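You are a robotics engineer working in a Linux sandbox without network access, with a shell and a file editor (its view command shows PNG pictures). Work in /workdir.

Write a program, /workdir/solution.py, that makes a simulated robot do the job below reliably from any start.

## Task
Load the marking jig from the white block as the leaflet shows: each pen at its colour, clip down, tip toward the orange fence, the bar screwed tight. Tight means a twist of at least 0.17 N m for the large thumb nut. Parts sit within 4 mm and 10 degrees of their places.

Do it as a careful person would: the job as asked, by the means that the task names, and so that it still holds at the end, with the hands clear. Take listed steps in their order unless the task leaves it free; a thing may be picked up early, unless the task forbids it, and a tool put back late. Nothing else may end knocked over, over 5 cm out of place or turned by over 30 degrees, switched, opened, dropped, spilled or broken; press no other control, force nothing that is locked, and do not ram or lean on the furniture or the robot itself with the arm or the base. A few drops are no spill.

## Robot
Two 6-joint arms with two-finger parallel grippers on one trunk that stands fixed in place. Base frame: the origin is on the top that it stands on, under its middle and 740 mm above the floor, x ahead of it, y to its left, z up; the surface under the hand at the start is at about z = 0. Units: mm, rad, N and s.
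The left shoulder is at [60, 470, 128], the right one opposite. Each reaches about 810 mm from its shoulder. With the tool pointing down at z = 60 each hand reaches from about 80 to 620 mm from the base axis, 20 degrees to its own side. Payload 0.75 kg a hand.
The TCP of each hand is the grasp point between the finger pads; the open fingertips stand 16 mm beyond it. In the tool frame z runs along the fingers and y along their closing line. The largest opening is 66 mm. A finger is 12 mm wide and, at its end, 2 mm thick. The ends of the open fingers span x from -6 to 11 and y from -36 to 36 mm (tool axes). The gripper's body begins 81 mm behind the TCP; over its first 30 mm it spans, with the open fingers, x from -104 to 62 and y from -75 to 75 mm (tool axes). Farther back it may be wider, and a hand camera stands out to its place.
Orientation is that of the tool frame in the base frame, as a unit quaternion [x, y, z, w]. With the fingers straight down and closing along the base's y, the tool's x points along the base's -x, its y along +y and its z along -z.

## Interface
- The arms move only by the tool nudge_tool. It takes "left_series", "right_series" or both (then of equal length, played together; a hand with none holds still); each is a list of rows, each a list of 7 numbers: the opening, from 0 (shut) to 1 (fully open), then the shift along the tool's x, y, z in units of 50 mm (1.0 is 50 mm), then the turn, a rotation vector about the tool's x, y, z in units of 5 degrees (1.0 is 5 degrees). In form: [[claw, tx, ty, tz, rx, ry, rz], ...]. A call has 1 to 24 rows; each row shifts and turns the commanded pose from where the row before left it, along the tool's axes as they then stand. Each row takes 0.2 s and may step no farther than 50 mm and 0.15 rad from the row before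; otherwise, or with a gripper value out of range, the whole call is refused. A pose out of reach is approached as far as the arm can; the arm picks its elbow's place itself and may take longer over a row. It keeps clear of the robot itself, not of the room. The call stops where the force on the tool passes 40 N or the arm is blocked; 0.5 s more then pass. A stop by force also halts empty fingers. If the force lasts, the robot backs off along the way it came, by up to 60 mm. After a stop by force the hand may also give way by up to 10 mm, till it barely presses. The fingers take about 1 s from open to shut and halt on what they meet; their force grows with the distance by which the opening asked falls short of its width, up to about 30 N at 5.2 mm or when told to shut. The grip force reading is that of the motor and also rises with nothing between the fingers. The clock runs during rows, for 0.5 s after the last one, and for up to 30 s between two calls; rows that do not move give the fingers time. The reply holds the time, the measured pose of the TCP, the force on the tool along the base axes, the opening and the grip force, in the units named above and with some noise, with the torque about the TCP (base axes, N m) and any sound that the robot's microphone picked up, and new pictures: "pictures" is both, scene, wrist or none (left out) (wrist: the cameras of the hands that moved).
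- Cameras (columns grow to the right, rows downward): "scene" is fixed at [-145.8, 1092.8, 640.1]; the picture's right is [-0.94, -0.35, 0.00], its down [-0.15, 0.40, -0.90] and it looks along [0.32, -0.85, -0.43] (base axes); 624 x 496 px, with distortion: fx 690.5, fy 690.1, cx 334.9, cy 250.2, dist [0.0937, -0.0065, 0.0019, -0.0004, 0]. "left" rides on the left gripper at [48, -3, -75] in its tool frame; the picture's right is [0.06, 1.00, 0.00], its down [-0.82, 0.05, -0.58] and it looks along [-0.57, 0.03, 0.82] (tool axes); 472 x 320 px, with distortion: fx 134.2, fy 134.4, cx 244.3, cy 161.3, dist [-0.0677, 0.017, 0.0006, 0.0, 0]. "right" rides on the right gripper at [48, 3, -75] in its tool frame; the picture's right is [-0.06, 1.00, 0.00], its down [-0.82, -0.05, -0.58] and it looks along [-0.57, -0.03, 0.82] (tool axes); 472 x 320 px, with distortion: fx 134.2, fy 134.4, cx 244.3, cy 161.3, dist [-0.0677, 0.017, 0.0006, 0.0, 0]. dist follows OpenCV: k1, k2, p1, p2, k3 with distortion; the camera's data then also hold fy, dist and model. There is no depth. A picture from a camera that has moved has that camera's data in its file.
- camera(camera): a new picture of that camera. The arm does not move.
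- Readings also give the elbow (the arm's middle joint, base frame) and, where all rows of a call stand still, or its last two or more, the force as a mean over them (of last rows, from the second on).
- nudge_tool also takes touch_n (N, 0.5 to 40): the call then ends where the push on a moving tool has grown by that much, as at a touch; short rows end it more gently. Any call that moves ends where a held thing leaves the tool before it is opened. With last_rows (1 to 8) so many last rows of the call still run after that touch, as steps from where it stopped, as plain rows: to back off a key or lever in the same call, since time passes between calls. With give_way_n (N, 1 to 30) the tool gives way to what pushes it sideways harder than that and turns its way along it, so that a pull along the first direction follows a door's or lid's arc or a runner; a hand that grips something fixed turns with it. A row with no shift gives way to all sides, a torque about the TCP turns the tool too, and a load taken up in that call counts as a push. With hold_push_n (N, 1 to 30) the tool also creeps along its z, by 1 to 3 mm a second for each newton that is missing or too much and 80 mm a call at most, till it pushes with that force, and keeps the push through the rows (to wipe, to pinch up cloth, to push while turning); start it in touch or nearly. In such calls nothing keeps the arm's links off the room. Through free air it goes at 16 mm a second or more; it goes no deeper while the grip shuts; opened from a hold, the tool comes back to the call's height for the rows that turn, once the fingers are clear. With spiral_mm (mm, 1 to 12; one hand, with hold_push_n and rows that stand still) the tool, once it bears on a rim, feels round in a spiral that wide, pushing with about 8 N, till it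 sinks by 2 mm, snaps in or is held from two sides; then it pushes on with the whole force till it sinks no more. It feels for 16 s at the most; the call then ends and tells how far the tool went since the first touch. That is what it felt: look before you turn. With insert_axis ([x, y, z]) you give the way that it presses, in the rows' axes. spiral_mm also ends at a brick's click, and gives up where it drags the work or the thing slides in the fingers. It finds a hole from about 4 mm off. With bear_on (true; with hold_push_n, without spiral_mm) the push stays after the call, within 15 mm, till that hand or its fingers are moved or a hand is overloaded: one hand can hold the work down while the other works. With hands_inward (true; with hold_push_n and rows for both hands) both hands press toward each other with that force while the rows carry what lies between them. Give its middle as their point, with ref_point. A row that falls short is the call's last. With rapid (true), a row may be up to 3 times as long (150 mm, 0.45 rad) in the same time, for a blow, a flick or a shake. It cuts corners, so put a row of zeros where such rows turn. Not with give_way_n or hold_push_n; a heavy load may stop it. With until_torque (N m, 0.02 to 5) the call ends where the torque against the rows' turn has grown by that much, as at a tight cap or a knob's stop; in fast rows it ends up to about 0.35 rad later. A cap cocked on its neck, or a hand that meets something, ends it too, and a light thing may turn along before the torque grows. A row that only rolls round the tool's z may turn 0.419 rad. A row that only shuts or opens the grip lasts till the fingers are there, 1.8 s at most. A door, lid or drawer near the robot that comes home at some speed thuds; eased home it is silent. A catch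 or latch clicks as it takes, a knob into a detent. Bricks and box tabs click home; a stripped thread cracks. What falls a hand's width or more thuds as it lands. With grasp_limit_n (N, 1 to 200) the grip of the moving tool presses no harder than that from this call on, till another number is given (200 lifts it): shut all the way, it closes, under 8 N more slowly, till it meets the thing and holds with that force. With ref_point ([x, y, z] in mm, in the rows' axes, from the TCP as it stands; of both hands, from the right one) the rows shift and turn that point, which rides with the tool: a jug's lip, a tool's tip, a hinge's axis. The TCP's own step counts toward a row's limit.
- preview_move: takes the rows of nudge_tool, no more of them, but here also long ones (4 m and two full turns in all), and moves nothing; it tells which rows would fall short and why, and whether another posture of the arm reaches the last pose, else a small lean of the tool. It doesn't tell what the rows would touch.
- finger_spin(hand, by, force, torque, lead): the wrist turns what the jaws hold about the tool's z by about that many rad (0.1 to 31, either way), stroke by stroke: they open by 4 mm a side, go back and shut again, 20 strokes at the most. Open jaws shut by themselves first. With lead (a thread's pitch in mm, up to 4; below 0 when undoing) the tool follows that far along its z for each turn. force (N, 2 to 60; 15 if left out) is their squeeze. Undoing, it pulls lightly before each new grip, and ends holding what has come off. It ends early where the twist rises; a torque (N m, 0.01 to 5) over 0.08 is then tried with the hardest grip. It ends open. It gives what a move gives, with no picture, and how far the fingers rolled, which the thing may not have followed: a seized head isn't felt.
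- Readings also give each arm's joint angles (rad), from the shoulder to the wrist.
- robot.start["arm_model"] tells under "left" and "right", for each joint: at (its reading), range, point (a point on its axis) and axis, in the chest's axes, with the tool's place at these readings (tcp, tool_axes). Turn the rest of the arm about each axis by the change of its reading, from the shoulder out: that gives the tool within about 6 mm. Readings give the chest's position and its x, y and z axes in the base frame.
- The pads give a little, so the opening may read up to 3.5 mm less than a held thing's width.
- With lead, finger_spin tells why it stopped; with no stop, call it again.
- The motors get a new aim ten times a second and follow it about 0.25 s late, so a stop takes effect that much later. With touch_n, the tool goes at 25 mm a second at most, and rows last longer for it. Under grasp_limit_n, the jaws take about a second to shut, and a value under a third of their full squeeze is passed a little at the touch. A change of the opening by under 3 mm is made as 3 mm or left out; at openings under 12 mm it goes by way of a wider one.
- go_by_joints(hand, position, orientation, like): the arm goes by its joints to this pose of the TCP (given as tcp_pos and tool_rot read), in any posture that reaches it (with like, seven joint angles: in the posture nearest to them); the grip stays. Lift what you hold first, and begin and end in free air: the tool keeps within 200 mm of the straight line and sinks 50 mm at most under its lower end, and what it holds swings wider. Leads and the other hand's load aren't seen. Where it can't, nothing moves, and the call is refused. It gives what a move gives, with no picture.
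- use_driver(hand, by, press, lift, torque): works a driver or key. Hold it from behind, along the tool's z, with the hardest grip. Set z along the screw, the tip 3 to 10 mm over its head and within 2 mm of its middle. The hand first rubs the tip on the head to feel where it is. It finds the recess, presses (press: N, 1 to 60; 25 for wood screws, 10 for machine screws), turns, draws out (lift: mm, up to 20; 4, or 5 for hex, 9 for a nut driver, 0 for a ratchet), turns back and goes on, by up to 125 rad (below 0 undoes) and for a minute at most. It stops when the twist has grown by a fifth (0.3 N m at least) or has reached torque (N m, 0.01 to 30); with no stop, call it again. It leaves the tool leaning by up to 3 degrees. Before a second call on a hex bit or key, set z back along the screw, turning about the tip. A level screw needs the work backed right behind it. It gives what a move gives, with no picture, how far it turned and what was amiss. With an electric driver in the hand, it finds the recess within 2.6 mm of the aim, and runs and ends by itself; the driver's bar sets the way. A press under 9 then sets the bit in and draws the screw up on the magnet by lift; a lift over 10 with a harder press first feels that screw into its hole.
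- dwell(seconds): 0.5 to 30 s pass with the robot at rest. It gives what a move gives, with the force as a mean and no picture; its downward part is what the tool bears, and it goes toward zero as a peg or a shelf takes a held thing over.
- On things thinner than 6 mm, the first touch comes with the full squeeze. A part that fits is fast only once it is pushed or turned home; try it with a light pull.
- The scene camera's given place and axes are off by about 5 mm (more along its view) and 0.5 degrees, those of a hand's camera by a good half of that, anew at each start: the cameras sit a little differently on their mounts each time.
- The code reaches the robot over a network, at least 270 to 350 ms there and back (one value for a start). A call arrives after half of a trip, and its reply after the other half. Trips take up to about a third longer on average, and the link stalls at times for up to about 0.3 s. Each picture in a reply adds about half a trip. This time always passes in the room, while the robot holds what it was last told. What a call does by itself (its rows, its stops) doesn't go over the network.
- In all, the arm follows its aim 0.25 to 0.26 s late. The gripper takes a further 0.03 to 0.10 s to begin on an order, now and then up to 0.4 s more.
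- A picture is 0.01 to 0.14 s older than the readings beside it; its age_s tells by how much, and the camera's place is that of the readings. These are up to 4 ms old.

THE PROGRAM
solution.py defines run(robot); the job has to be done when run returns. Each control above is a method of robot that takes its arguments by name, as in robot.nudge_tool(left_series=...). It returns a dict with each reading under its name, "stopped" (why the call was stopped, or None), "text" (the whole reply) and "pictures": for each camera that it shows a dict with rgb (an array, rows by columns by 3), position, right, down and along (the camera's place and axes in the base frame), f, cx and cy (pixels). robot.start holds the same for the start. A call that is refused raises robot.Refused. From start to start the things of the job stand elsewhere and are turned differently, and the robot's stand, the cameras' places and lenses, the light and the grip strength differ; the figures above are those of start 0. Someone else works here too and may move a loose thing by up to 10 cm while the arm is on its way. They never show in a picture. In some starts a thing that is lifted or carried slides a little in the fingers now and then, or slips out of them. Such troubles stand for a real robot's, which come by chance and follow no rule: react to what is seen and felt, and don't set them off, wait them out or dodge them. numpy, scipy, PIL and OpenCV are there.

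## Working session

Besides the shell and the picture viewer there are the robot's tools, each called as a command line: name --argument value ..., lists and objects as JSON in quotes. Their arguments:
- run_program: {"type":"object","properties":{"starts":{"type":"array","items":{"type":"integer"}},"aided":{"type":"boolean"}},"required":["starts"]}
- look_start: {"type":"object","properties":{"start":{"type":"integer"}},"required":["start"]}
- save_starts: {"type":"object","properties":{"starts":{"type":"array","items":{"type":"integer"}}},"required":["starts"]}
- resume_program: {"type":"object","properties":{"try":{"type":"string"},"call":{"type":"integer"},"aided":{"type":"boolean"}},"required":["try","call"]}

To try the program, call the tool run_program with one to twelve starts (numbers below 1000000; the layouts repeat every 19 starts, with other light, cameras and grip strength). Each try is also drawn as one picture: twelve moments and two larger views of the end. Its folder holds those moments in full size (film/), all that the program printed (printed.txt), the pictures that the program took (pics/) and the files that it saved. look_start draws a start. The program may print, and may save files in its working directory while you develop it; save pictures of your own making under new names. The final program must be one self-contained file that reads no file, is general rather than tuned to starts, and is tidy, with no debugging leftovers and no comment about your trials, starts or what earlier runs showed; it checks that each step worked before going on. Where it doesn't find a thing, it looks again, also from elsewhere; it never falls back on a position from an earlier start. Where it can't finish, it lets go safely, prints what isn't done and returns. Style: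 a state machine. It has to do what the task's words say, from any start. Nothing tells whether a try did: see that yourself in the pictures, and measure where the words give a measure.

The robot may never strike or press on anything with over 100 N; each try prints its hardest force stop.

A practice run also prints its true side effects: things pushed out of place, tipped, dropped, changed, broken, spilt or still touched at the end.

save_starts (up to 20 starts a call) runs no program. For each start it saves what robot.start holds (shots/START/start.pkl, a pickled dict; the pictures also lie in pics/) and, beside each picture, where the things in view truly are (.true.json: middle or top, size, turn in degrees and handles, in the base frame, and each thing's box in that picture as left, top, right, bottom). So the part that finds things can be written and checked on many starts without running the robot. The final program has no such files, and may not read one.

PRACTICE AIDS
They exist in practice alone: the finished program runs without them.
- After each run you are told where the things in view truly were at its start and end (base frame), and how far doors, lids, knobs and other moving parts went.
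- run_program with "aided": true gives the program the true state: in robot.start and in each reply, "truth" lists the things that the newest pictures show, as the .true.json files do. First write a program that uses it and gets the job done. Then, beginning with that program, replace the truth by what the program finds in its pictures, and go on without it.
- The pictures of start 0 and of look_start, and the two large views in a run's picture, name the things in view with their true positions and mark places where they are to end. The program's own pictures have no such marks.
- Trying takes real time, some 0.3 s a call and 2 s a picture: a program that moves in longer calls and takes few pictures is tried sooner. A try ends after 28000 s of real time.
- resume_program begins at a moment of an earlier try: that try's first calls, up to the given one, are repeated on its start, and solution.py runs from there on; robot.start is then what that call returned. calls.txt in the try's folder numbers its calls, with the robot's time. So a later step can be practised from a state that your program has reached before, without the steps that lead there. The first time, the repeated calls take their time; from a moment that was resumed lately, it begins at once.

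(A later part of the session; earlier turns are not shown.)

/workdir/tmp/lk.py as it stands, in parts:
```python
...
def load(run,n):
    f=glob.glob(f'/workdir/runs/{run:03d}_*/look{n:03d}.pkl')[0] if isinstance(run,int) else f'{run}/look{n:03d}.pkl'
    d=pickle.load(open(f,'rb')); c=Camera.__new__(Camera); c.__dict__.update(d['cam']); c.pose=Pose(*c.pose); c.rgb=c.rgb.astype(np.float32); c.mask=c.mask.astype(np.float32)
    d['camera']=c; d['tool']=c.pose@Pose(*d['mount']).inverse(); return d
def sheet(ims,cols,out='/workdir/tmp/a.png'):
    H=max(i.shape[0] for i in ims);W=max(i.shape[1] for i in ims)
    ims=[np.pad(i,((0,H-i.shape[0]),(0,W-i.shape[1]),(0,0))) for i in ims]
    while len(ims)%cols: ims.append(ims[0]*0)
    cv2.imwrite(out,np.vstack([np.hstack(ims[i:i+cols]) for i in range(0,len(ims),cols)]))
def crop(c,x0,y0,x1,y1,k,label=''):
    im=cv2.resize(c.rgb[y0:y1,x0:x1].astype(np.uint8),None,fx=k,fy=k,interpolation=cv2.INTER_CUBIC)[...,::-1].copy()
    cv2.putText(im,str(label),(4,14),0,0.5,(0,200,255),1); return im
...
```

run_program --starts '[3,5,0,17,10,12]' --aided true

```text
start 3: the program crashed; ended at 258 s after 106 calls; force stops 0; side effects: none; picture: runs/007_start3/film.png
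truly, at the start (base frame, mm): thick pen middle [301.0, 231.0, 76.0], turned 8.0 degrees; thick pen middle [259.0, 280.0, 76.0], turned -14.0 degrees; thick pen middle [385.0, 230.0, 76.0], turned 20.0 degrees; thick pen middle [385.0, 279.0, 76.0], turned 0.0 degrees; thick pen middle [259.0, 231.0, 76.0], turned -6.0 degrees; thick pen middle [301.0, 279.0, 76.0], turned 12.0 degrees; thick pen middle [427.0, 232.0, 76.0], turned -18.0 degrees; thick pen middle [343.0, 231.0, 76.0], turned 5.0 degrees; thick pen middle [427.0, 278.0, 76.0], turned 16.0 degrees; thick pen middle [343.0, 279.0, 76.0], turned -9.0 degrees; clamp bar middle [460.0, 0.0, 22.0], turned -90.0 degrees; large thumb nut middle [310.0, -217.0, 16.0], turned -152.0 degrees; large thumb nut middle [111.0, -116.0, 8.0], turned 168.0 degrees; pen grip middle [405.0, -445.0, 33.0], turned -70.0 degrees; ink refill middle [404.0, -386.0, 52.0], turned -90.0 degrees; pen grip middle [355.0, -445.0, 33.0], turned -90.0 degrees
truly, at the end (base frame, mm): thick pen middle [304.0, 232.0, 76.0], turned -120.0 degrees; thick pen middle [261.0, 277.0, 76.0], turned 105.0 degrees; thick pen middle [387.0, 235.0, 76.0], turned -100.0 degrees; thick pen middle [388.0, 277.0, 76.0], turned 109.0 degrees; thick pen middle [262.0, 233.0, 76.0], turned -124.0 degrees; thick pen middle [304.0, 277.0, 76.0], turned 117.0 degrees; thick pen middle [430.0, 233.0, 76.0], turned -129.0 degrees; thick pen middle [345.0, 235.0, 76.0], turned -101.0 degrees; thick pen middle [427.0, 275.0, 76.0], turned 77.0 degrees; thick pen middle [345.0, 277.0, 76.0], turned 81.0 degrees; clamp bar middle [460.0, 0.0, 22.0], turned -90.0 degrees; large thumb nut middle [310.0, -217.0, 16.0], turned -152.0 degrees; large thumb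 nut middle [111.0, -116.0, 8.0], turned 168.0 degrees; ink refill middle [354.0, -386.0, 52.0], turned -90.0 degrees; leaflet middle [596.0, 66.0, 133.0], turned -93.0 degrees; pen grip middle [255.0, -445.0, 33.0], turned -80.0 degrees
t=216 n=393 good=0.77 tool [-0.21  0.03 -0.16] [ 0.09 -0.22  0.17] sd [0.26 0.22 0.33]
down t 219.4 miss [-1.04  1.11 -0.52  0.09 -0.1   0.02] lag [-0. -6. 10.  1. -9. 10.] w 24.9 0.0 [0.3, -1.1, 3.5] None
look 28 left t=219 n=383 good=0.73 tool [-0.26 -0.28 -0.08] [-0.06  0.02  0.02] sd [0.17 0.14 0.26]
turned t 228.5 miss [-0.15  0.24  0.91  0.07  0.19  0.33] lag [  0. -37.  -1.  -1.   5.  14.] w 11.0 12.3 [4.3, -2.1, -1.5] None
look 29 left t=231 n=436 good=0.64 tool [-0.47  0.17 -0.23] [ 0.07 -0.12 -0.08] sd [0.15 0.11 0.18]
      truth {'centre': [388.0, 277.0, 76.0], 'yaw': 109.0, 'tilt': 0, 'foot_top_z': [6.0, 146.0]}
   wanted 109.99999999999997
up t 234.2 miss [-0.45 -0.04  0.38  0.16 -0.03  0.14] lag [  1. -38. -13.   0.   6.  15.] w 22.0 0.1 [0.0, 0.2, -4.8] None
== turn 9
hover t 241.2 miss [ 1.26 -0.73  0.18 -0.08 -0.04  0.22] lag [-2.  2. -3.  1.  5.  5.] w 24.9 0.0 [0.5, -0.9, 3.2] None
look 30 left t=241 n=313 good=0.74 tool [ 0.24 -0.23  0.32] [ 0.13  0.06 -0.05] sd [0.29 0.25 0.36]
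down t 244.9 miss [-0.46  0.3   0.9  -0.04 -0.24  0.1 ] lag [-1. -7.  8.  0. -8. 13.] w 24.9 0.0 [1.4, -1.2, 3.3] None
look 31 left t=245 n=311 good=0.66 tool [-0.12 -0.08  0.09] [0.12 0.03 0.06] sd [0.17 0.16 0.25]
turned t 252.1 miss [ 0.98  0.41  0.87 -0.01 -0.41  0.31] lag [ -1. -44.   1.  -2.  -0.  16.] w 11.0 12.7 [5.9, -3.7, -0.3] None
look 32 left t=254 n=336 good=0.58 tool [-0.24  0.46  1.84] [ 0.07  0.25 -0.12] sd [0.22 0.15 0.17]
      truth {'centre': [427.0, 275.0, 76.0], 'yaw': 77.0, 'tilt': 2, 'foot_top_z': [6.0, 146.0]}
   wanted 76.99999999999999
up t 257.3 miss [-1.22  0.27  0.84 -0.11 -0.13  0.08] lag [ -1. -48.  -6.  -2.   1.  13.] w 22.0 0.0 [-0.8, 0.6, -5.1] None
== load 0 off -10
wall 315 cpu 28 {'go_by_joints': (2, 2), 'nudge_tool': (72, 240), 'camera': (32, 44)}
Traceback (most recent call last):
  File "solution.py", line 1013, in run
    pens(robot) if n in (3, 5) else bars(robot, n in (0, 17, 2))
    ~~~~^^^^^^^
  File "solution.py", line 956, in pens
    L.swing(before); state(L, "before", before); L.look()
    ~~~~~~~^^^^^^^^
  File "solution.py", line 785, in swing
    raise Trouble(f"the {self.side} hand finds no clear way to {pose.p.round()}")
<run_path>.Trouble: the left hand finds no clear way to [290. 196. 108.]

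start 5: the program crashed; ended at 238 s after 101 calls; force stops 0; side effects: none; picture: runs/007_start5/film.png
truly, at the start (base frame, mm): thick pen middle [251.0, 281.0, 76.0], turned 8.0 degrees; thick pen middle [209.0, 330.0, 76.0], turned -14.0 degrees; thick pen middle [335.0, 280.0, 76.0], turned 20.0 degrees; thick pen middle [335.0, 329.0, 76.0], turned 0.0 degrees; thick pen middle [209.0, 281.0, 76.0], turned -6.0 degrees; thick pen middle [251.0, 329.0, 76.0], turned 12.0 degrees; thick pen middle [377.0, 282.0, 76.0], turned -18.0 degrees; thick pen middle [293.0, 281.0, 76.0], turned 5.0 degrees; thick pen middle [377.0, 328.0, 76.0], turned 16.0 degrees; thick pen middle [293.0, 329.0, 76.0], turned -9.0 degrees; clamp bar middle [375.0, 67.0, 20.0], turned -81.0 degrees; large thumb nut middle [402.0, -142.0, 8.0], turned -86.0 degrees; large thumb nut middle [107.0, 81.0, 8.0], turned -75.0 degrees; pen grip middle [355.0, -395.0, 33.0], turned -70.0 degrees; ink refill middle [354.0, -336.0, 52.0], turned -90.0 degrees; pen grip middle [305.0, -395.0, 33.0], turned -90.0 degrees
truly, at the end (base frame, mm): thick pen middle [253.0, 283.0, 76.0], turned -101.0 degrees; thick pen middle [211.0, 327.0, 76.0], turned 105.0 degrees; thick pen middle [337.0, 283.0, 76.0], turned -80.0 degrees; thick pen middle [337.0, 326.0, 76.0], turned 109.0 degrees; thick pen middle [213.0, 284.0, 76.0], turned -104.0 degrees; thick pen middle [253.0, 326.0, 76.0], turned 117.0 degrees; thick pen middle [380.0, 283.0, 76.0], turned -109.0 degrees; thick pen middle [294.0, 283.0, 76.0], turned -81.0 degrees; thick pen middle [378.0, 326.0, 76.0], turned 82.0 degrees; thick pen middle [295.0, 327.0, 76.0], turned 90.0 degrees; clamp bar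 middle [375.0, 67.0, 20.0], turned -81.0 degrees; large thumb nut middle [402.0, -142.0, 8.0], turned -86.0 degrees; large thumb nut middle [107.0, 81.0, 8.0], turned -75.0 degrees; ink refill middle [254.0, -336.0, 52.0], turned -90.0 degrees; ink refill middle [304.0, -336.0, 52.0], turned -90.0 degrees; pen grip middle [205.0, -395.0, 33.0], turned -80.0 degrees
67 good=0.67 tool [ 0.54 -0.58  0.09] [ 0.03 -0.01  0.1 ] sd [0.27 0.22 0.32]
down t 202.2 miss [ 0.24 -1.26  1.05 -0.08 -0.04  0.14] lag [ 1.  5. -7. -2.  1.  4.] w 25.2 0.1 [-0.4, -0.5, 1.9] None
look 28 left t=202 n=353 good=0.70 tool [-0.2   0.05  0.71] [ 0.09 -0.04  0.03] sd [0.13 0.1  0.2 ]
turned t 210.7 miss [-0.07  0.07  1.97 -0.21 -0.18  0.41] lag [ -0.  -0. -11.   0.  11.   5.] w 10.9 10.8 [2.7, -2.0, 6.2] None
look 29 left t=212 n=473 good=0.52 tool [-0.19  0.3  -0.28] [0.2  0.17 0.04] sd [0.12 0.08 0.16]
      truth {'centre': [337.0, 326.0, 76.0], 'yaw': 109.0, 'tilt': 1, 'foot_top_z': [6.0, 146.0]}
   wanted 109.99999999999997
up t 215.3 miss [ 0.95  0.23  0.57  0.19 -0.07 -0.11] lag [ -2. -23. -23.  -1.  11.  -1.] w 22.1 0.0 [0.9, -1.3, -3.9] None
== turn 9
hover t 222.2 miss [ 1.97 -0.57  2.37 -0.28 -0.34  0.08] lag [ -4.   5. -12.   1.  10.  -6.] w 25.2 0.1 [-0.8, 0.4, 0.8] None
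look 30 left t=222 n=300 good=0.69 tool [ 0.67 -0.77  0.44] [ 0.08  0.09 -0.01] sd [0.32 0.27 0.32]
down t 225.4 miss [ 0.87 -0.28  1.86  0.16 -0.04 -0.23] lag [ -0.   6. -11.  -0.   6.  -1.] w 25.2 0.0 [0.8, -0.6, 3.0] None
look 31 left t=225 n=268 good=0.61 tool [-0.04  0.15 -0.04] [0.11 0.04 0.06] sd [0.2  0.18 0.26]
turned t 232.7 miss [-0.23  0.89  1.89  0.08 -0.22  0.15] lag [ -1.  -2. -19.  -3.  12.   3.] w 11.2 10.3 [-1.1, 1.0, -0.3] None
look 32 left t=234 n=351 good=0.44 tool [ 0.57  0.13 -0.86] [ 0.02  0.12 -0.39] sd [0.12 0.12 0.2 ]
      truth {'centre': [378.0, 326.0, 76.0], 'yaw': 82.0, 'tilt': 1, 'foot_top_z': [6.0, 146.0]}
   wanted 81.99999999999999
up t 237.3 miss [ 0.66  0.53  0.37  0.1   0.13 -0.12] lag [ -4. -25. -24.  -2.  13.  -9.] w 22.1 0.1 [0.3, 0.5, -4.3] None
== load 0 off -10
wall 278 cpu 28 {'go_by_joints': (2, 2), 'nudge_tool': (67, 207), 'camera': (32, 42)}
Traceback (most recent call last):
  File "solution.py", line 1013, in run
    pens(robot) if n in (3, 5) else bars(robot, n in (0, 17, 2))
    ~~~~^^^^^^^
  File "solution.py", line 956, in pens
    L.swing(before); state(L, "before", before); L.look()
    ~~~~~~~^^^^^^^^
  File "solution.py", line 785, in swing
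    raise Trouble(f"the {self.side} hand finds no clear way to {pose.p.round()}")
<run_path>.Trouble: the left hand finds no clear way to [303. 194. 108.]

start 0: the program ran to its end; ended at 106 s after 61 calls; force stops 0; side effects: none; picture: runs/007_start0/film.png
truly, at the start (base frame, mm): thick pen middle [251.0, 281.0, 76.0], turned 8.0 degrees; thick pen middle [209.0, 330.0, 76.0], turned -14.0 degrees; thick pen middle [335.0, 280.0, 76.0], turned 20.0 degrees; thick pen middle [335.0, 329.0, 76.0], turned 0.0 degrees; thick pen middle [209.0, 281.0, 76.0], turned -6.0 degrees; thick pen middle [251.0, 329.0, 76.0], turned 12.0 degrees; thick pen middle [377.0, 282.0, 76.0], turned -18.0 degrees; thick pen middle [293.0, 281.0, 76.0], turned 5.0 degrees; thick pen middle [377.0, 328.0, 76.0], turned 16.0 degrees; thick pen middle [293.0, 329.0, 76.0], turned -9.0 degrees; clamp bar middle [403.0, 45.0, 22.0], turned -90.0 degrees; large thumb nut middle [395.0, -204.0, 8.0], turned 79.0 degrees; large thumb nut middle [155.0, -211.0, 8.0], turned 26.0 degrees; pen grip middle [355.0, -395.0, 33.0], turned -70.0 degrees; ink refill middle [354.0, -336.0, 52.0], turned -90.0 degrees; pen grip middle [305.0, -395.0, 33.0], turned -90.0 degrees
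truly, at the end (base frame, mm): thick pen middle [251.0, 281.0, 76.0], turned 8.0 degrees; thick pen middle [209.0, 330.0, 76.0], turned -14.0 degrees; thick pen middle [335.0, 280.0, 76.0], turned 20.0 degrees; thick pen middle [335.0, 329.0, 76.0], turned 0.0 degrees; thick pen middle [209.0, 281.0, 76.0], turned -6.0 degrees; thick pen middle [251.0, 329.0, 76.0], turned 12.0 degrees; thick pen middle [377.0, 282.0, 76.0], turned -18.0 degrees; thick pen middle [293.0, 281.0, 76.0], turned 5.0 degrees; thick pen middle [377.0, 328.0, 76.0], turned 16.0 degrees; thick pen middle [293.0, 329.0, 76.0], turned -9.0 degrees; clamp bar middle [296.0, 50.0, 41.0], turned -90.0 degrees; large thumb nut middle [155.0, -211.0, 8.0], turned 26.0 degrees; ink refill middle [354.0, -336.0, 52.0], turned -90.0 degrees; ink refill middle [304.0, -336.0, 52.0], turned -90.0 degrees; leaflet middle [559.0, 75.0, 133.0], turned -85.0 degrees; ink refill middle [254.0, -336.0, 52.0], turned -90.0 degrees
 -0.04]
right_gripper_width: 66.0
right_grasp_force: 0.1
right_joint angles: [0.831, -0.248, 0.0, 1.747, 0.068, 1.623, 0.808]
right_elbow: [49.1, -482.1, 433.0]
chest position: [-0.1, -0.0, 127.9]
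chest axes: [[1.0, 0.0, 0.0], [0.0, 1.0, 0.0], [0.0, 0.0, 1.0]]
over t 80.4 miss [ 0.43 -1.47  3.02 -0.49 -0.1   0.12] lag [  3. -42.   1.   2.  -7.   3.] w 19.6 29.4 [5.0, -6.2, -2.8] None
look 18 left t=80 n=662 good=0.49 tool [-0.36  0.64 -0.59] [-0.02 -0.2   0.04] sd [0.32 0.27 0.17]
      truth {'centre': [297.0, 52.0, 81.0], 'yaw': -90.0, 'tilt': 1, 'foot_top_z': [74.0, 89.0]}
look 19 right t=84 n=339 good=0.41 tool [0.1  0.2  0.27] [ 0.12 -0.15 -0.02] sd [1.05 1.16 1.05]
   settle [ 1.4  -0.76  2.91] -> [0.61 1.26 0.95] [0.04 0.11 0.06]
   settle [0.61 1.26 0.95] -> [ 1.22 -0.42  1.12] [-0.2   0.1   0.46]
   settle [ 1.22 -0.42  1.12] -> [ 0.25 -0.98  0.26] [ 0.02 -0.18  0.06]
   settle [ 0.25 -0.98  0.26] -> [-0.36 -0.21  0.64] [ 0.03 -0.1   0.07]
near t 92.5 miss [-0.36 -0.21  0.64  0.03 -0.1   0.07] lag [  3.  -4. -16.   3.  -7.  -0.] w 19.6 30.1 [-3.8, 3.4, -1.1] None
look 20 left t=92 n=659 good=0.43 tool [-0.24  0.02 -0.45] [-0.1  -0.25  0.06] sd [0.31 0.27 0.18]
look 21 right t=84 n=346 good=0.34 tool [1.04 2.5  1.83] [ 0.07 -0.2  -0.09] sd [1.1  0.78 1.26]
      truth {'centre': [297.0, 50.0, 69.0], 'yaw': -90.0, 'tilt': 0, 'foot_top_z': [63.0, 75.0]}
in t 96.4 miss [ 1.04 -0.4   2.05 -0.28 -0.2   0.12] lag [ 1. -5.  2.  8. -8. -8.] w 19.6 29.6 [2.1, -0.9, 1.6] None
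look 22 right t=84 n=349 good=0.27 tool [0.96 3.03 3.06] [ 0.13 -0.07 -0.12] sd [1.25 1.08 1.08]
      truth {'centre': [296.0, 51.0, 55.0], 'yaw': -90.0, 'tilt': 0, 'foot_top_z': [48.0, 62.0]}
down t 99.5 miss [ 0.78  0.17 -2.    0.17  0.07  0.09] lag [ 0.  3.  1.  6. -8. -7.] w 19.6 30.0 [0.8, 1.3, 9.0] None
look 23 left t=100 n=660 good=0.40 tool [ 0.19  0.47 -0.71] [0.16 0.01 0.08] sd [0.28 0.26 0.18]
look 24 right t=84 n=351 good=0.23 tool [-1.19  2.14  5.74] [ 0.7   0.28 -0.55] sd [1.33 1.26 1.04]
      truth {'centre': [296.0, 50.0, 41.0], 'yaw': -90.0, 'tilt': 0, 'foot_top_z': [35.0, 47.0]}
look 25 left t=105 n=665 good=0.45 tool [-0.4  0.4  0.9] [ 0.06 -0.15 -0.01] sd [0.36 0.26 0.14]
look 26 right t=84 n=349 good=0.28 tool [-0.94  3.11  6.72] [ 0.55  0.01 -0.25] sd [1.29 1.2  1.27]
      truth {'centre': [296.0, 50.0, 41.0], 'yaw': -90.0, 'tilt': 0, 'foot_top_z': [35.0, 47.0]}
wall 132 cpu 9 {'go_by_joints': (2, 2), 'nudge_tool': (32, 81), 'camera': (26, 37), 'dwell': (1, 2)}

start 17: the program crashed; ended at 3 s after 3 calls; force stops 0; side effects: none; picture: runs/007_start17/film.png
truly, at the start (base frame, mm): thick pen middle [301.0, 231.0, 76.0], turned 8.0 degrees; thick pen middle [259.0, 280.0, 76.0], turned -14.0 degrees; thick pen middle [385.0, 230.0, 76.0], turned 20.0 degrees; thick pen middle [385.0, 279.0, 76.0], turned 0.0 degrees; thick pen middle [259.0, 231.0, 76.0], turned -6.0 degrees; thick pen middle [301.0, 279.0, 76.0], turned 12.0 degrees; thick pen middle [427.0, 232.0, 76.0], turned -18.0 degrees; thick pen middle [343.0, 231.0, 76.0], turned 5.0 degrees; thick pen middle [427.0, 278.0, 76.0], turned 16.0 degrees; thick pen middle [343.0, 279.0, 76.0], turned -9.0 degrees; clamp bar middle [460.0, 0.0, 22.0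], turned -90.0 degrees; large thumb nut middle [421.0, -193.0, 8.0], turned 173.0 degrees; large thumb nut middle [335.0, -181.0, 13.0], turned 165.0 degrees; ink refill middle [404.0, -386.0, 52.0], turned -90.0 degrees; pen grip middle [405.0, -445.0, 33.0], turned -70.0 degrees; ink refill middle [354.0, -386.0, 52.0], turned -90.0 degrees
truly, at the end (base frame, mm): thick pen middle [301.0, 231.0, 76.0], turned 8.0 degrees; thick pen middle [259.0, 280.0, 76.0], turned -14.0 degrees; thick pen middle [385.0, 230.0, 76.0], turned 20.0 degrees; thick pen middle [385.0, 279.0, 76.0], turned 0.0 degrees; thick pen middle [259.0, 231.0, 76.0], turned -6.0 degrees; thick pen middle [301.0, 279.0, 76.0], turned 12.0 degrees; thick pen middle [427.0, 232.0, 76.0], turned -18.0 degrees; thick pen middle [343.0, 231.0, 76.0], turned 5.0 degrees; thick pen middle [427.0, 278.0, 76.0], turned 16.0 degrees; thick pen middle [343.0, 279.0, 76.0], turned -9.0 degrees; clamp bar middle [460.0, 0.0, 22.0], turned -90.0 degrees; large thumb nut middle [421.0, -193.0, 8.0], turned 173.0 degrees; large thumb nut middle [335.0, -181.0, 13.0], turned 165.0 degrees; ink refill middle [404.0, -386.0, 52.0], turned -90.0 degrees; pen grip middle [405.0, -445.0, 33.0], turned -70.0 degrees; ink refill middle [354.0, -386.0, 52.0], turned -90.0 degrees
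wall 2 cpu 0 {'go_by_joints': (2, 2), 'nudge_tool': (1, 0)}
Traceback (most recent call last):
  File "solution.py", line 1013, in run
    pens(robot) if n in (3, 5) else bars(robot, n in (0, 17, 2))
                                    ~~~~^^^^^^^^^^^^^^^^^^^^^^^^
  File "solution.py", line 974, in bars
    S, L, R = begin(robot)
              ~~~~~^^^^^^^
  File "solution.py", line 896, in begin
    R.travel([R.reach(Pose((330, -260, 300), DOWN))])
    ~~~~~~~~^^^^^^^^^^^^^^^^^^^^^^^^^^^^^^^^^^^^^^^^^
  File "solution.py", line 743, in travel
    if not self.send(aims + aims[-1:], **options):
           ~~~~~~~~~^^^^^^^^^^^^^^^^^^^^^^^^^^^^^
  File "solution.py", line 701, in send
    self.note(self.robot.nudge_tool(**{self.side + "_series": self.rows(part, self.opening)}, **options))
              ~~~~~~~~~~~~~~~~~~~~~^^^^^^^^^^^^^^^^^^^^^^^^^^^^^^^^^^^^^^^^^^^^^^^^^^^^^^^^^^^^^^^^^^^^^
  File "solution.py", line 863, in call
    try: return getattr(self.robot, name)(**k)
                ~~~~~~~~~~~~~~~~~~~~~~~~~^^^^^
Refused: 1.0015151515151515 is not a number from 0 to 1

start 10: the program ran to its end; ended at 45 s after 22 calls; force stops 0; side effects: none; picture: runs/007_start10/film.png
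truly, at the start (base frame, mm): thick pen middle [301.0, 281.0, 76.0], turned 8.0 degrees; thick pen middle [259.0, 330.0, 76.0], turned -14.0 degrees; thick pen middle [385.0, 280.0, 76.0], turned 20.0 degrees; thick pen middle [385.0, 329.0, 76.0], turned 0.0 degrees; thick pen middle [259.0, 281.0, 76.0], turned -6.0 degrees; thick pen middle [301.0, 329.0, 76.0], turned 12.0 degrees; thick pen middle [427.0, 282.0, 76.0], turned -18.0 degrees; thick pen middle [343.0, 281.0, 76.0], turned 5.0 degrees; thick pen middle [427.0, 328.0, 76.0], turned 16.0 degrees; thick pen middle [343.0, 329.0, 76.0], turned -9.0 degrees; clamp bar middle [495.0, -64.0, 6.0], turned 90.0 degrees; large thumb nut middle [107.0, 93.0, 8.0], turned -113.0 degrees; large thumb nut middle [420.0, 100.0, 8.0], turned -38.0 degrees; pen grip middle [405.0, -395.0, 33.0], turned -70.0 degrees; pen grip middle [355.0, -395.0, 33.0], turned -90.0 degrees; ink refill middle [404.0, -336.0, 52.0], turned -90.0 degrees
truly, at the end (base frame, mm): thick pen middle [301.0, 281.0, 76.0], turned 8.0 degrees; thick pen middle [259.0, 330.0, 76.0], turned -14.0 degrees; thick pen middle [385.0, 280.0, 76.0], turned 20.0 degrees; thick pen middle [385.0, 329.0, 76.0], turned 0.0 degrees; thick pen middle [259.0, 281.0, 76.0], turned -6.0 degrees; thick pen middle [301.0, 329.0, 76.0], turned 12.0 degrees; thick pen middle [427.0, 282.0, 76.0], turned -18.0 degrees; thick pen middle [343.0, 281.0, 76.0], turned 5.0 degrees; thick pen middle [427.0, 328.0, 76.0], turned 16.0 degrees; thick pen middle [343.0, 329.0, 76.0], turned -9.0 degrees; clamp bar middle [495.0, -64.0, 6.0], turned 90.0 degrees; large thumb nut middle [420.0, 100.0, 8.0], turned -38.0 degrees; ink refill middle [304.0, -336.0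, 52.0], turned -90.0 degrees; ink refill middle [254.0, -336.0, 52.0], turned -90.0 degrees; ink refill middle [354.0, -336.0, 52.0], turned -90.0 degrees; ink refill middle [404.0, -336.0, 52.0], turned -90.0 degrees
look 1 left t=9 n=441 good=0.82 tool [  1.93 -50.42   0.68] [ 2.02 -2.8  -0.04] sd [1.52 0.77 0.32]
look 2 right t=5 n=324 good=0.93 tool [ -4.84 -41.2    2.58] [ 5.12 -0.78  0.53] sd [1.17 0.48 0.92]
offset [ 0. 50.  0.]
      truth {'centre': [495.0, -64.0, 6.0], 'yaw': 90.0, 'tilt': 0, 'foot_top_z': [0.0, 12.0]}
[ 495. -114.    6.] [0. 1. 0.] {(420.0, 100.0, 8.0), (107.0, 93.0, 8.0)}
look 3 right t=19 n=124 good=0.92 tool [ 1.33 -1.16 -0.7 ] [-0.12 -0.    0.28] sd [1.34 1.32 1.8 ]
look 4 right t=22 n=0 good=0.00 tool [0. 0. 0.] [0. 0. 0.] sd [2.81 3.69 2.96]
look 5 right t=25 n=326 good=0.87 tool [-1.36 -1.23 -1.19] [ 0.1  -0.46 -0.03] sd [0.71 0.31 0.31]
the right hand cannot reach [465.  50.  68.]
the right hand cannot reach [420.  50.  53.]
the right hand cannot reach [410.  50.  48.]
look 6 right t=30 n=543 good=0.85 tool [ 1.79 -0.94  1.56] [-0.21 -0.01 -0.02] sd [0.16 0.41 0.39]
look 7 right t=33 n=391 good=0.89 tool [-0.02  0.81  0.44] [ 0.   -0.09  0.18] sd [0.25 0.43 0.38]
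look 8 right t=36 n=162 good=0.91 tool [0.48 0.38 1.15] [ 0.03 -0.24 -0.09] sd [0.51 0.65 0.73]
look 9 left t=45 n=296 good=0.82 tool [ 0.68 -1.95 -0.68] [ 0.37 -0.01  0.06] sd [0.31 0.5  0.3 ]
the left hand cannot reach [525.   3. 176.]
wall 52 cpu 6 {'go_by_joints': (2, 2), 'nudge_tool': (11, 31), 'camera': (9, 11)}

start 12: the program crashed; ended at 40 s after 24 calls; force stops 1, the hardest at 41 N; side effects: none; picture: runs/007_start12/film.png
truly, at the start (base frame, mm): thick pen middle [251.0, 231.0, 76.0], turned 8.0 degrees; thick pen middle [209.0, 280.0, 76.0], turned -14.0 degrees; thick pen middle [335.0, 230.0, 76.0], turned 20.0 degrees; thick pen middle [335.0, 279.0, 76.0], turned 0.0 degrees; thick pen middle [209.0, 231.0, 76.0], turned -6.0 degrees; thick pen middle [251.0, 279.0, 76.0], turned 12.0 degrees; thick pen middle [377.0, 232.0, 76.0], turned -18.0 degrees; thick pen middle [293.0, 231.0, 76.0], turned 5.0 degrees; thick pen middle [377.0, 278.0, 76.0], turned 16.0 degrees; thick pen middle [293.0, 279.0, 76.0], turned -9.0 degrees; clamp bar middle [429.0, -112.0, 22.0], turned -91.0 degrees; large thumb nut middle [15.0, -86.0, 8.0], turned -17.0 degrees; large thumb nut middle [104.0, 39.0, 8.0], turned -96.0 degrees; pen grip middle [355.0, -445.0, 33.0], turned -70.0 degrees; ink refill middle [354.0, -386.0, 52.0], turned -90.0 degrees; pen grip middle [305.0, -445.0, 33.0], turned -90.0 degrees
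truly, at the end (base frame, mm): thick pen middle [251.0, 231.0, 76.0], turned 8.0 degrees; thick pen middle [209.0, 280.0, 76.0], turned -14.0 degrees; thick pen middle [335.0, 230.0, 76.0], turned 20.0 degrees; thick pen middle [335.0, 279.0, 76.0], turned 0.0 degrees; thick pen middle [209.0, 231.0, 76.0], turned -6.0 degrees; thick pen middle [251.0, 279.0, 76.0], turned 12.0 degrees; thick pen middle [377.0, 232.0, 76.0], turned -18.0 degrees; thick pen middle [293.0, 231.0, 76.0], turned 5.0 degrees; thick pen middle [377.0, 278.0, 76.0], turned 16.0 degrees; thick pen middle [293.0, 279.0, 76.0], turned -9.0 degrees; clamp bar middle [429.0, -112.0, 22.0], turned -91.0 degrees; large thumb nut middle [15.0, -86.0, 8.0], turned -17.0 degrees; large thumb nut middle [104.0, 39.0, 8.0], turned -96.0 degrees; ink refill middle [204.0, -386.0, 52.0], turned -90.0 degrees; ink refill middle [254.0, -386.0, 52.0], turned -90.0 degrees
]
offset [-50.   0.   0.]
      truth {'centre': [429.0, -112.0, 22.0], 'yaw': -91.0, 'tilt': 0, 'foot_top_z': [16.0, 28.0]}
[ 479. -112.   22.] [0.02 1.   0.  ] {(104.0, 39.0, 8.0), (15.0, -86.0, 8.0)}
look 3 right t=18 n=112 good=0.89 tool [ 4.4  -4.94 -1.51] [-0.56  0.61 -0.16] sd [1.69 2.98 2.18]
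look 4 right t=21 n=0 good=0.00 tool [0. 0. 0.] [0. 0. 0.] sd [3.9  5.11 3.54]
look 5 right t=24 n=322 good=0.87 tool [ 0.06  0.13 -3.52] [-0.01 -0.42  0.11] sd [0.82 0.33 0.34]
look 6 right t=29 n=687 good=0.75 tool [ 0.39 -0.86  0.68] [-0.21 -0.34  0.01] sd [0.14 0.25 0.24]
look 7 right t=31 n=616 good=0.64 tool [ 0.05 -0.16 -0.55] [-0.03 -0.1  -0.03] sd [0.17 0.36 0.32]
look 8 right t=35 n=277 good=0.58 tool [-0.27 -1.15 -0.3 ] [-0.42  0.16 -0.02] sd [0.38 0.49 0.52]
look 9 right t=37 n=302 good=0.61 tool [0.33 0.51 1.07] [0.08 0.11 0.07] sd [0.35 0.43 0.47]
look 10 right t=39 n=302 good=0.61 tool [-0.12  0.14  0.39] [ 0.06  0.11 -0.04] sd [0.33 0.41 0.45]
wall 52 cpu 6 {'go_by_joints': (2, 2), 'nudge_tool': (12, 28), 'camera': (10, 15)}
Traceback (most recent call last):
  File "solution.py", line 1013, in run
    pens(robot) if n in (3, 5) else bars(robot, n in (0, 17, 2))
                                    ~~~~^^^^^^^^^^^^^^^^^^^^^^^^
  File "solution.py", line 987, in bars
    try: R.swing(tilt(N + d, deg)); R.look()
         ~~~~~~~^^^^^^^^^^^^^^^^^^
  File "solution.py", line 784, in swing
    return self.travel(corners[1:], pace)
           ~~~~~~~~~~~^^^^^^^^^^^^^^^^^^^
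  File "solution.py", line 743, in travel
    if not self.send(aims + aims[-1:], **options):
           ~~~~~~~~~^^^^^^^^^^^^^^^^^^^^^^^^^^^^^
  File "solution.py", line 701, in send
    self.note(self.robot.nudge_tool(**{self.side + "_series": self.rows(part, self.opening)}, **options))
              ~~~~~~~~~~~~~~~~~~~~~^^^^^^^^^^^^^^^^^^^^^^^^^^^^^^^^^^^^^^^^^^^^^^^^^^^^^^^^^^^^^^^^^^^^^
  File "solution.py", line 863, in call
    try: return getattr(self.robot, name)(**k)
                ~~~~~~~~~~~~~~~~~~~~~~~~~^^^^^
Refused: row 1 steps farther than a row can; nothing moved
```

```bash
cd /workdir; grep -v "^look" runs/007_start0/printed.txt | cut -c1-170 | sed -n 1,24p; cat > tmp/t5.py <<'E'
import sys; sys.path.insert(0,'/workdir/tmp')
from lk import *
r='runs/007_start0'
sheet([crop(load(r,n)['camera'],0,0,472,320,1.35,n) for n in (3,4,5,6,7,8,9,10,11,13,14,17,19,21,22,23,24,25)],3)
E
python3 tmp/t5.py
```

```text
offset [-50.  50.   0.]
      truth {'centre': [403.0, 45.0, 22.0], 'yaw': -90.0, 'tilt': 0, 'foot_top_z': [16.0, 28.0]}
[453.  -5.  22.] [0. 1. 0.] {(155.0, -211.0, 8.0), (395.0, -204.0, 8.0)}
      truth {'centre': [559.0, 75.0, 133.0], 'yaw': -85.0, 'tilt': 0, 'foot_top_z': [0.0, 265.0]}
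      truth {'centre': [559.0, 75.0, 133.0], 'yaw': -85.0, 'tilt': 0, 'foot_top_z': [0.0, 265.0]}
      truth {'centre': [559.0, 75.0, 133.0], 'yaw': -85.0, 'tilt': 0, 'foot_top_z': [0.0, 265.0]}
      truth {'centre': [559.0, 75.0, 133.0], 'yaw': -85.0, 'tilt': 0, 'foot_top_z': [0.0, 265.0]}
      truth {'centre': [559.0, 75.0, 133.0], 'yaw': -85.0, 'tilt': 0, 'foot_top_z': [0.0, 265.0]}
margin 0.5166196078099496 [0.74 0.56 1.51 0.55 0.82 1.92]
   settle [ 1.16 -0.82  2.54] -> [-0.67  1.79 -1.44] [0.2  0.24 0.18]
   settle [-0.67  1.79 -1.44] -> [-0.05 -0.08 -0.04] [-0.04  0.16  0.08]
at t 68.5 miss [-0.05 -0.08 -0.04 -0.04  0.16  0.08] lag [ -4. -42.   1.   5.  -4.  -4.] w 36.0 0.1 [6.3, -6.1, -1.7] None
grip t 71.0 miss [ 0.08 -0.82  0.34 -0.04 -0.07  0.08] lag [ -3. -41.  -2.   3.  -4.  -1.] w 19.6 30.0 [4.9, -4.9, -0.4] None
      truth {'centre': [403.0, 46.0, 22.0], 'yaw': -90.0, 'tilt': 0, 'foot_top_z': [16.0, 28.0]}
lifted t 74.7 miss [-0.55 -1.77  4.34 -0.51 -0.29  0.06] lag [ -1. -51. -15.   0.  -0.   4.] w 19.6 30.3 [1.2, -0.5, -5.6] None
      truth {'centre': [403.0, 47.0, 78.0], 'yaw': -90.0, 'tilt': 1, 'foot_top_z': [71.0, 85.0]}
t: 77.3
left_tcp_pos: [403.7, 56.3, 88.2]
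left_tool_rot: [-0.661, 0.709, -0.167, -0.181]
left_ft_force: [1.2, -0.2, -5.4]
left_mean force: [0.4, -0.7, -5.72]
left_torque: [-0.11, -0.11, 0.09]
left_gripper_width: 19.6
left_grasp_force: 30.0
```

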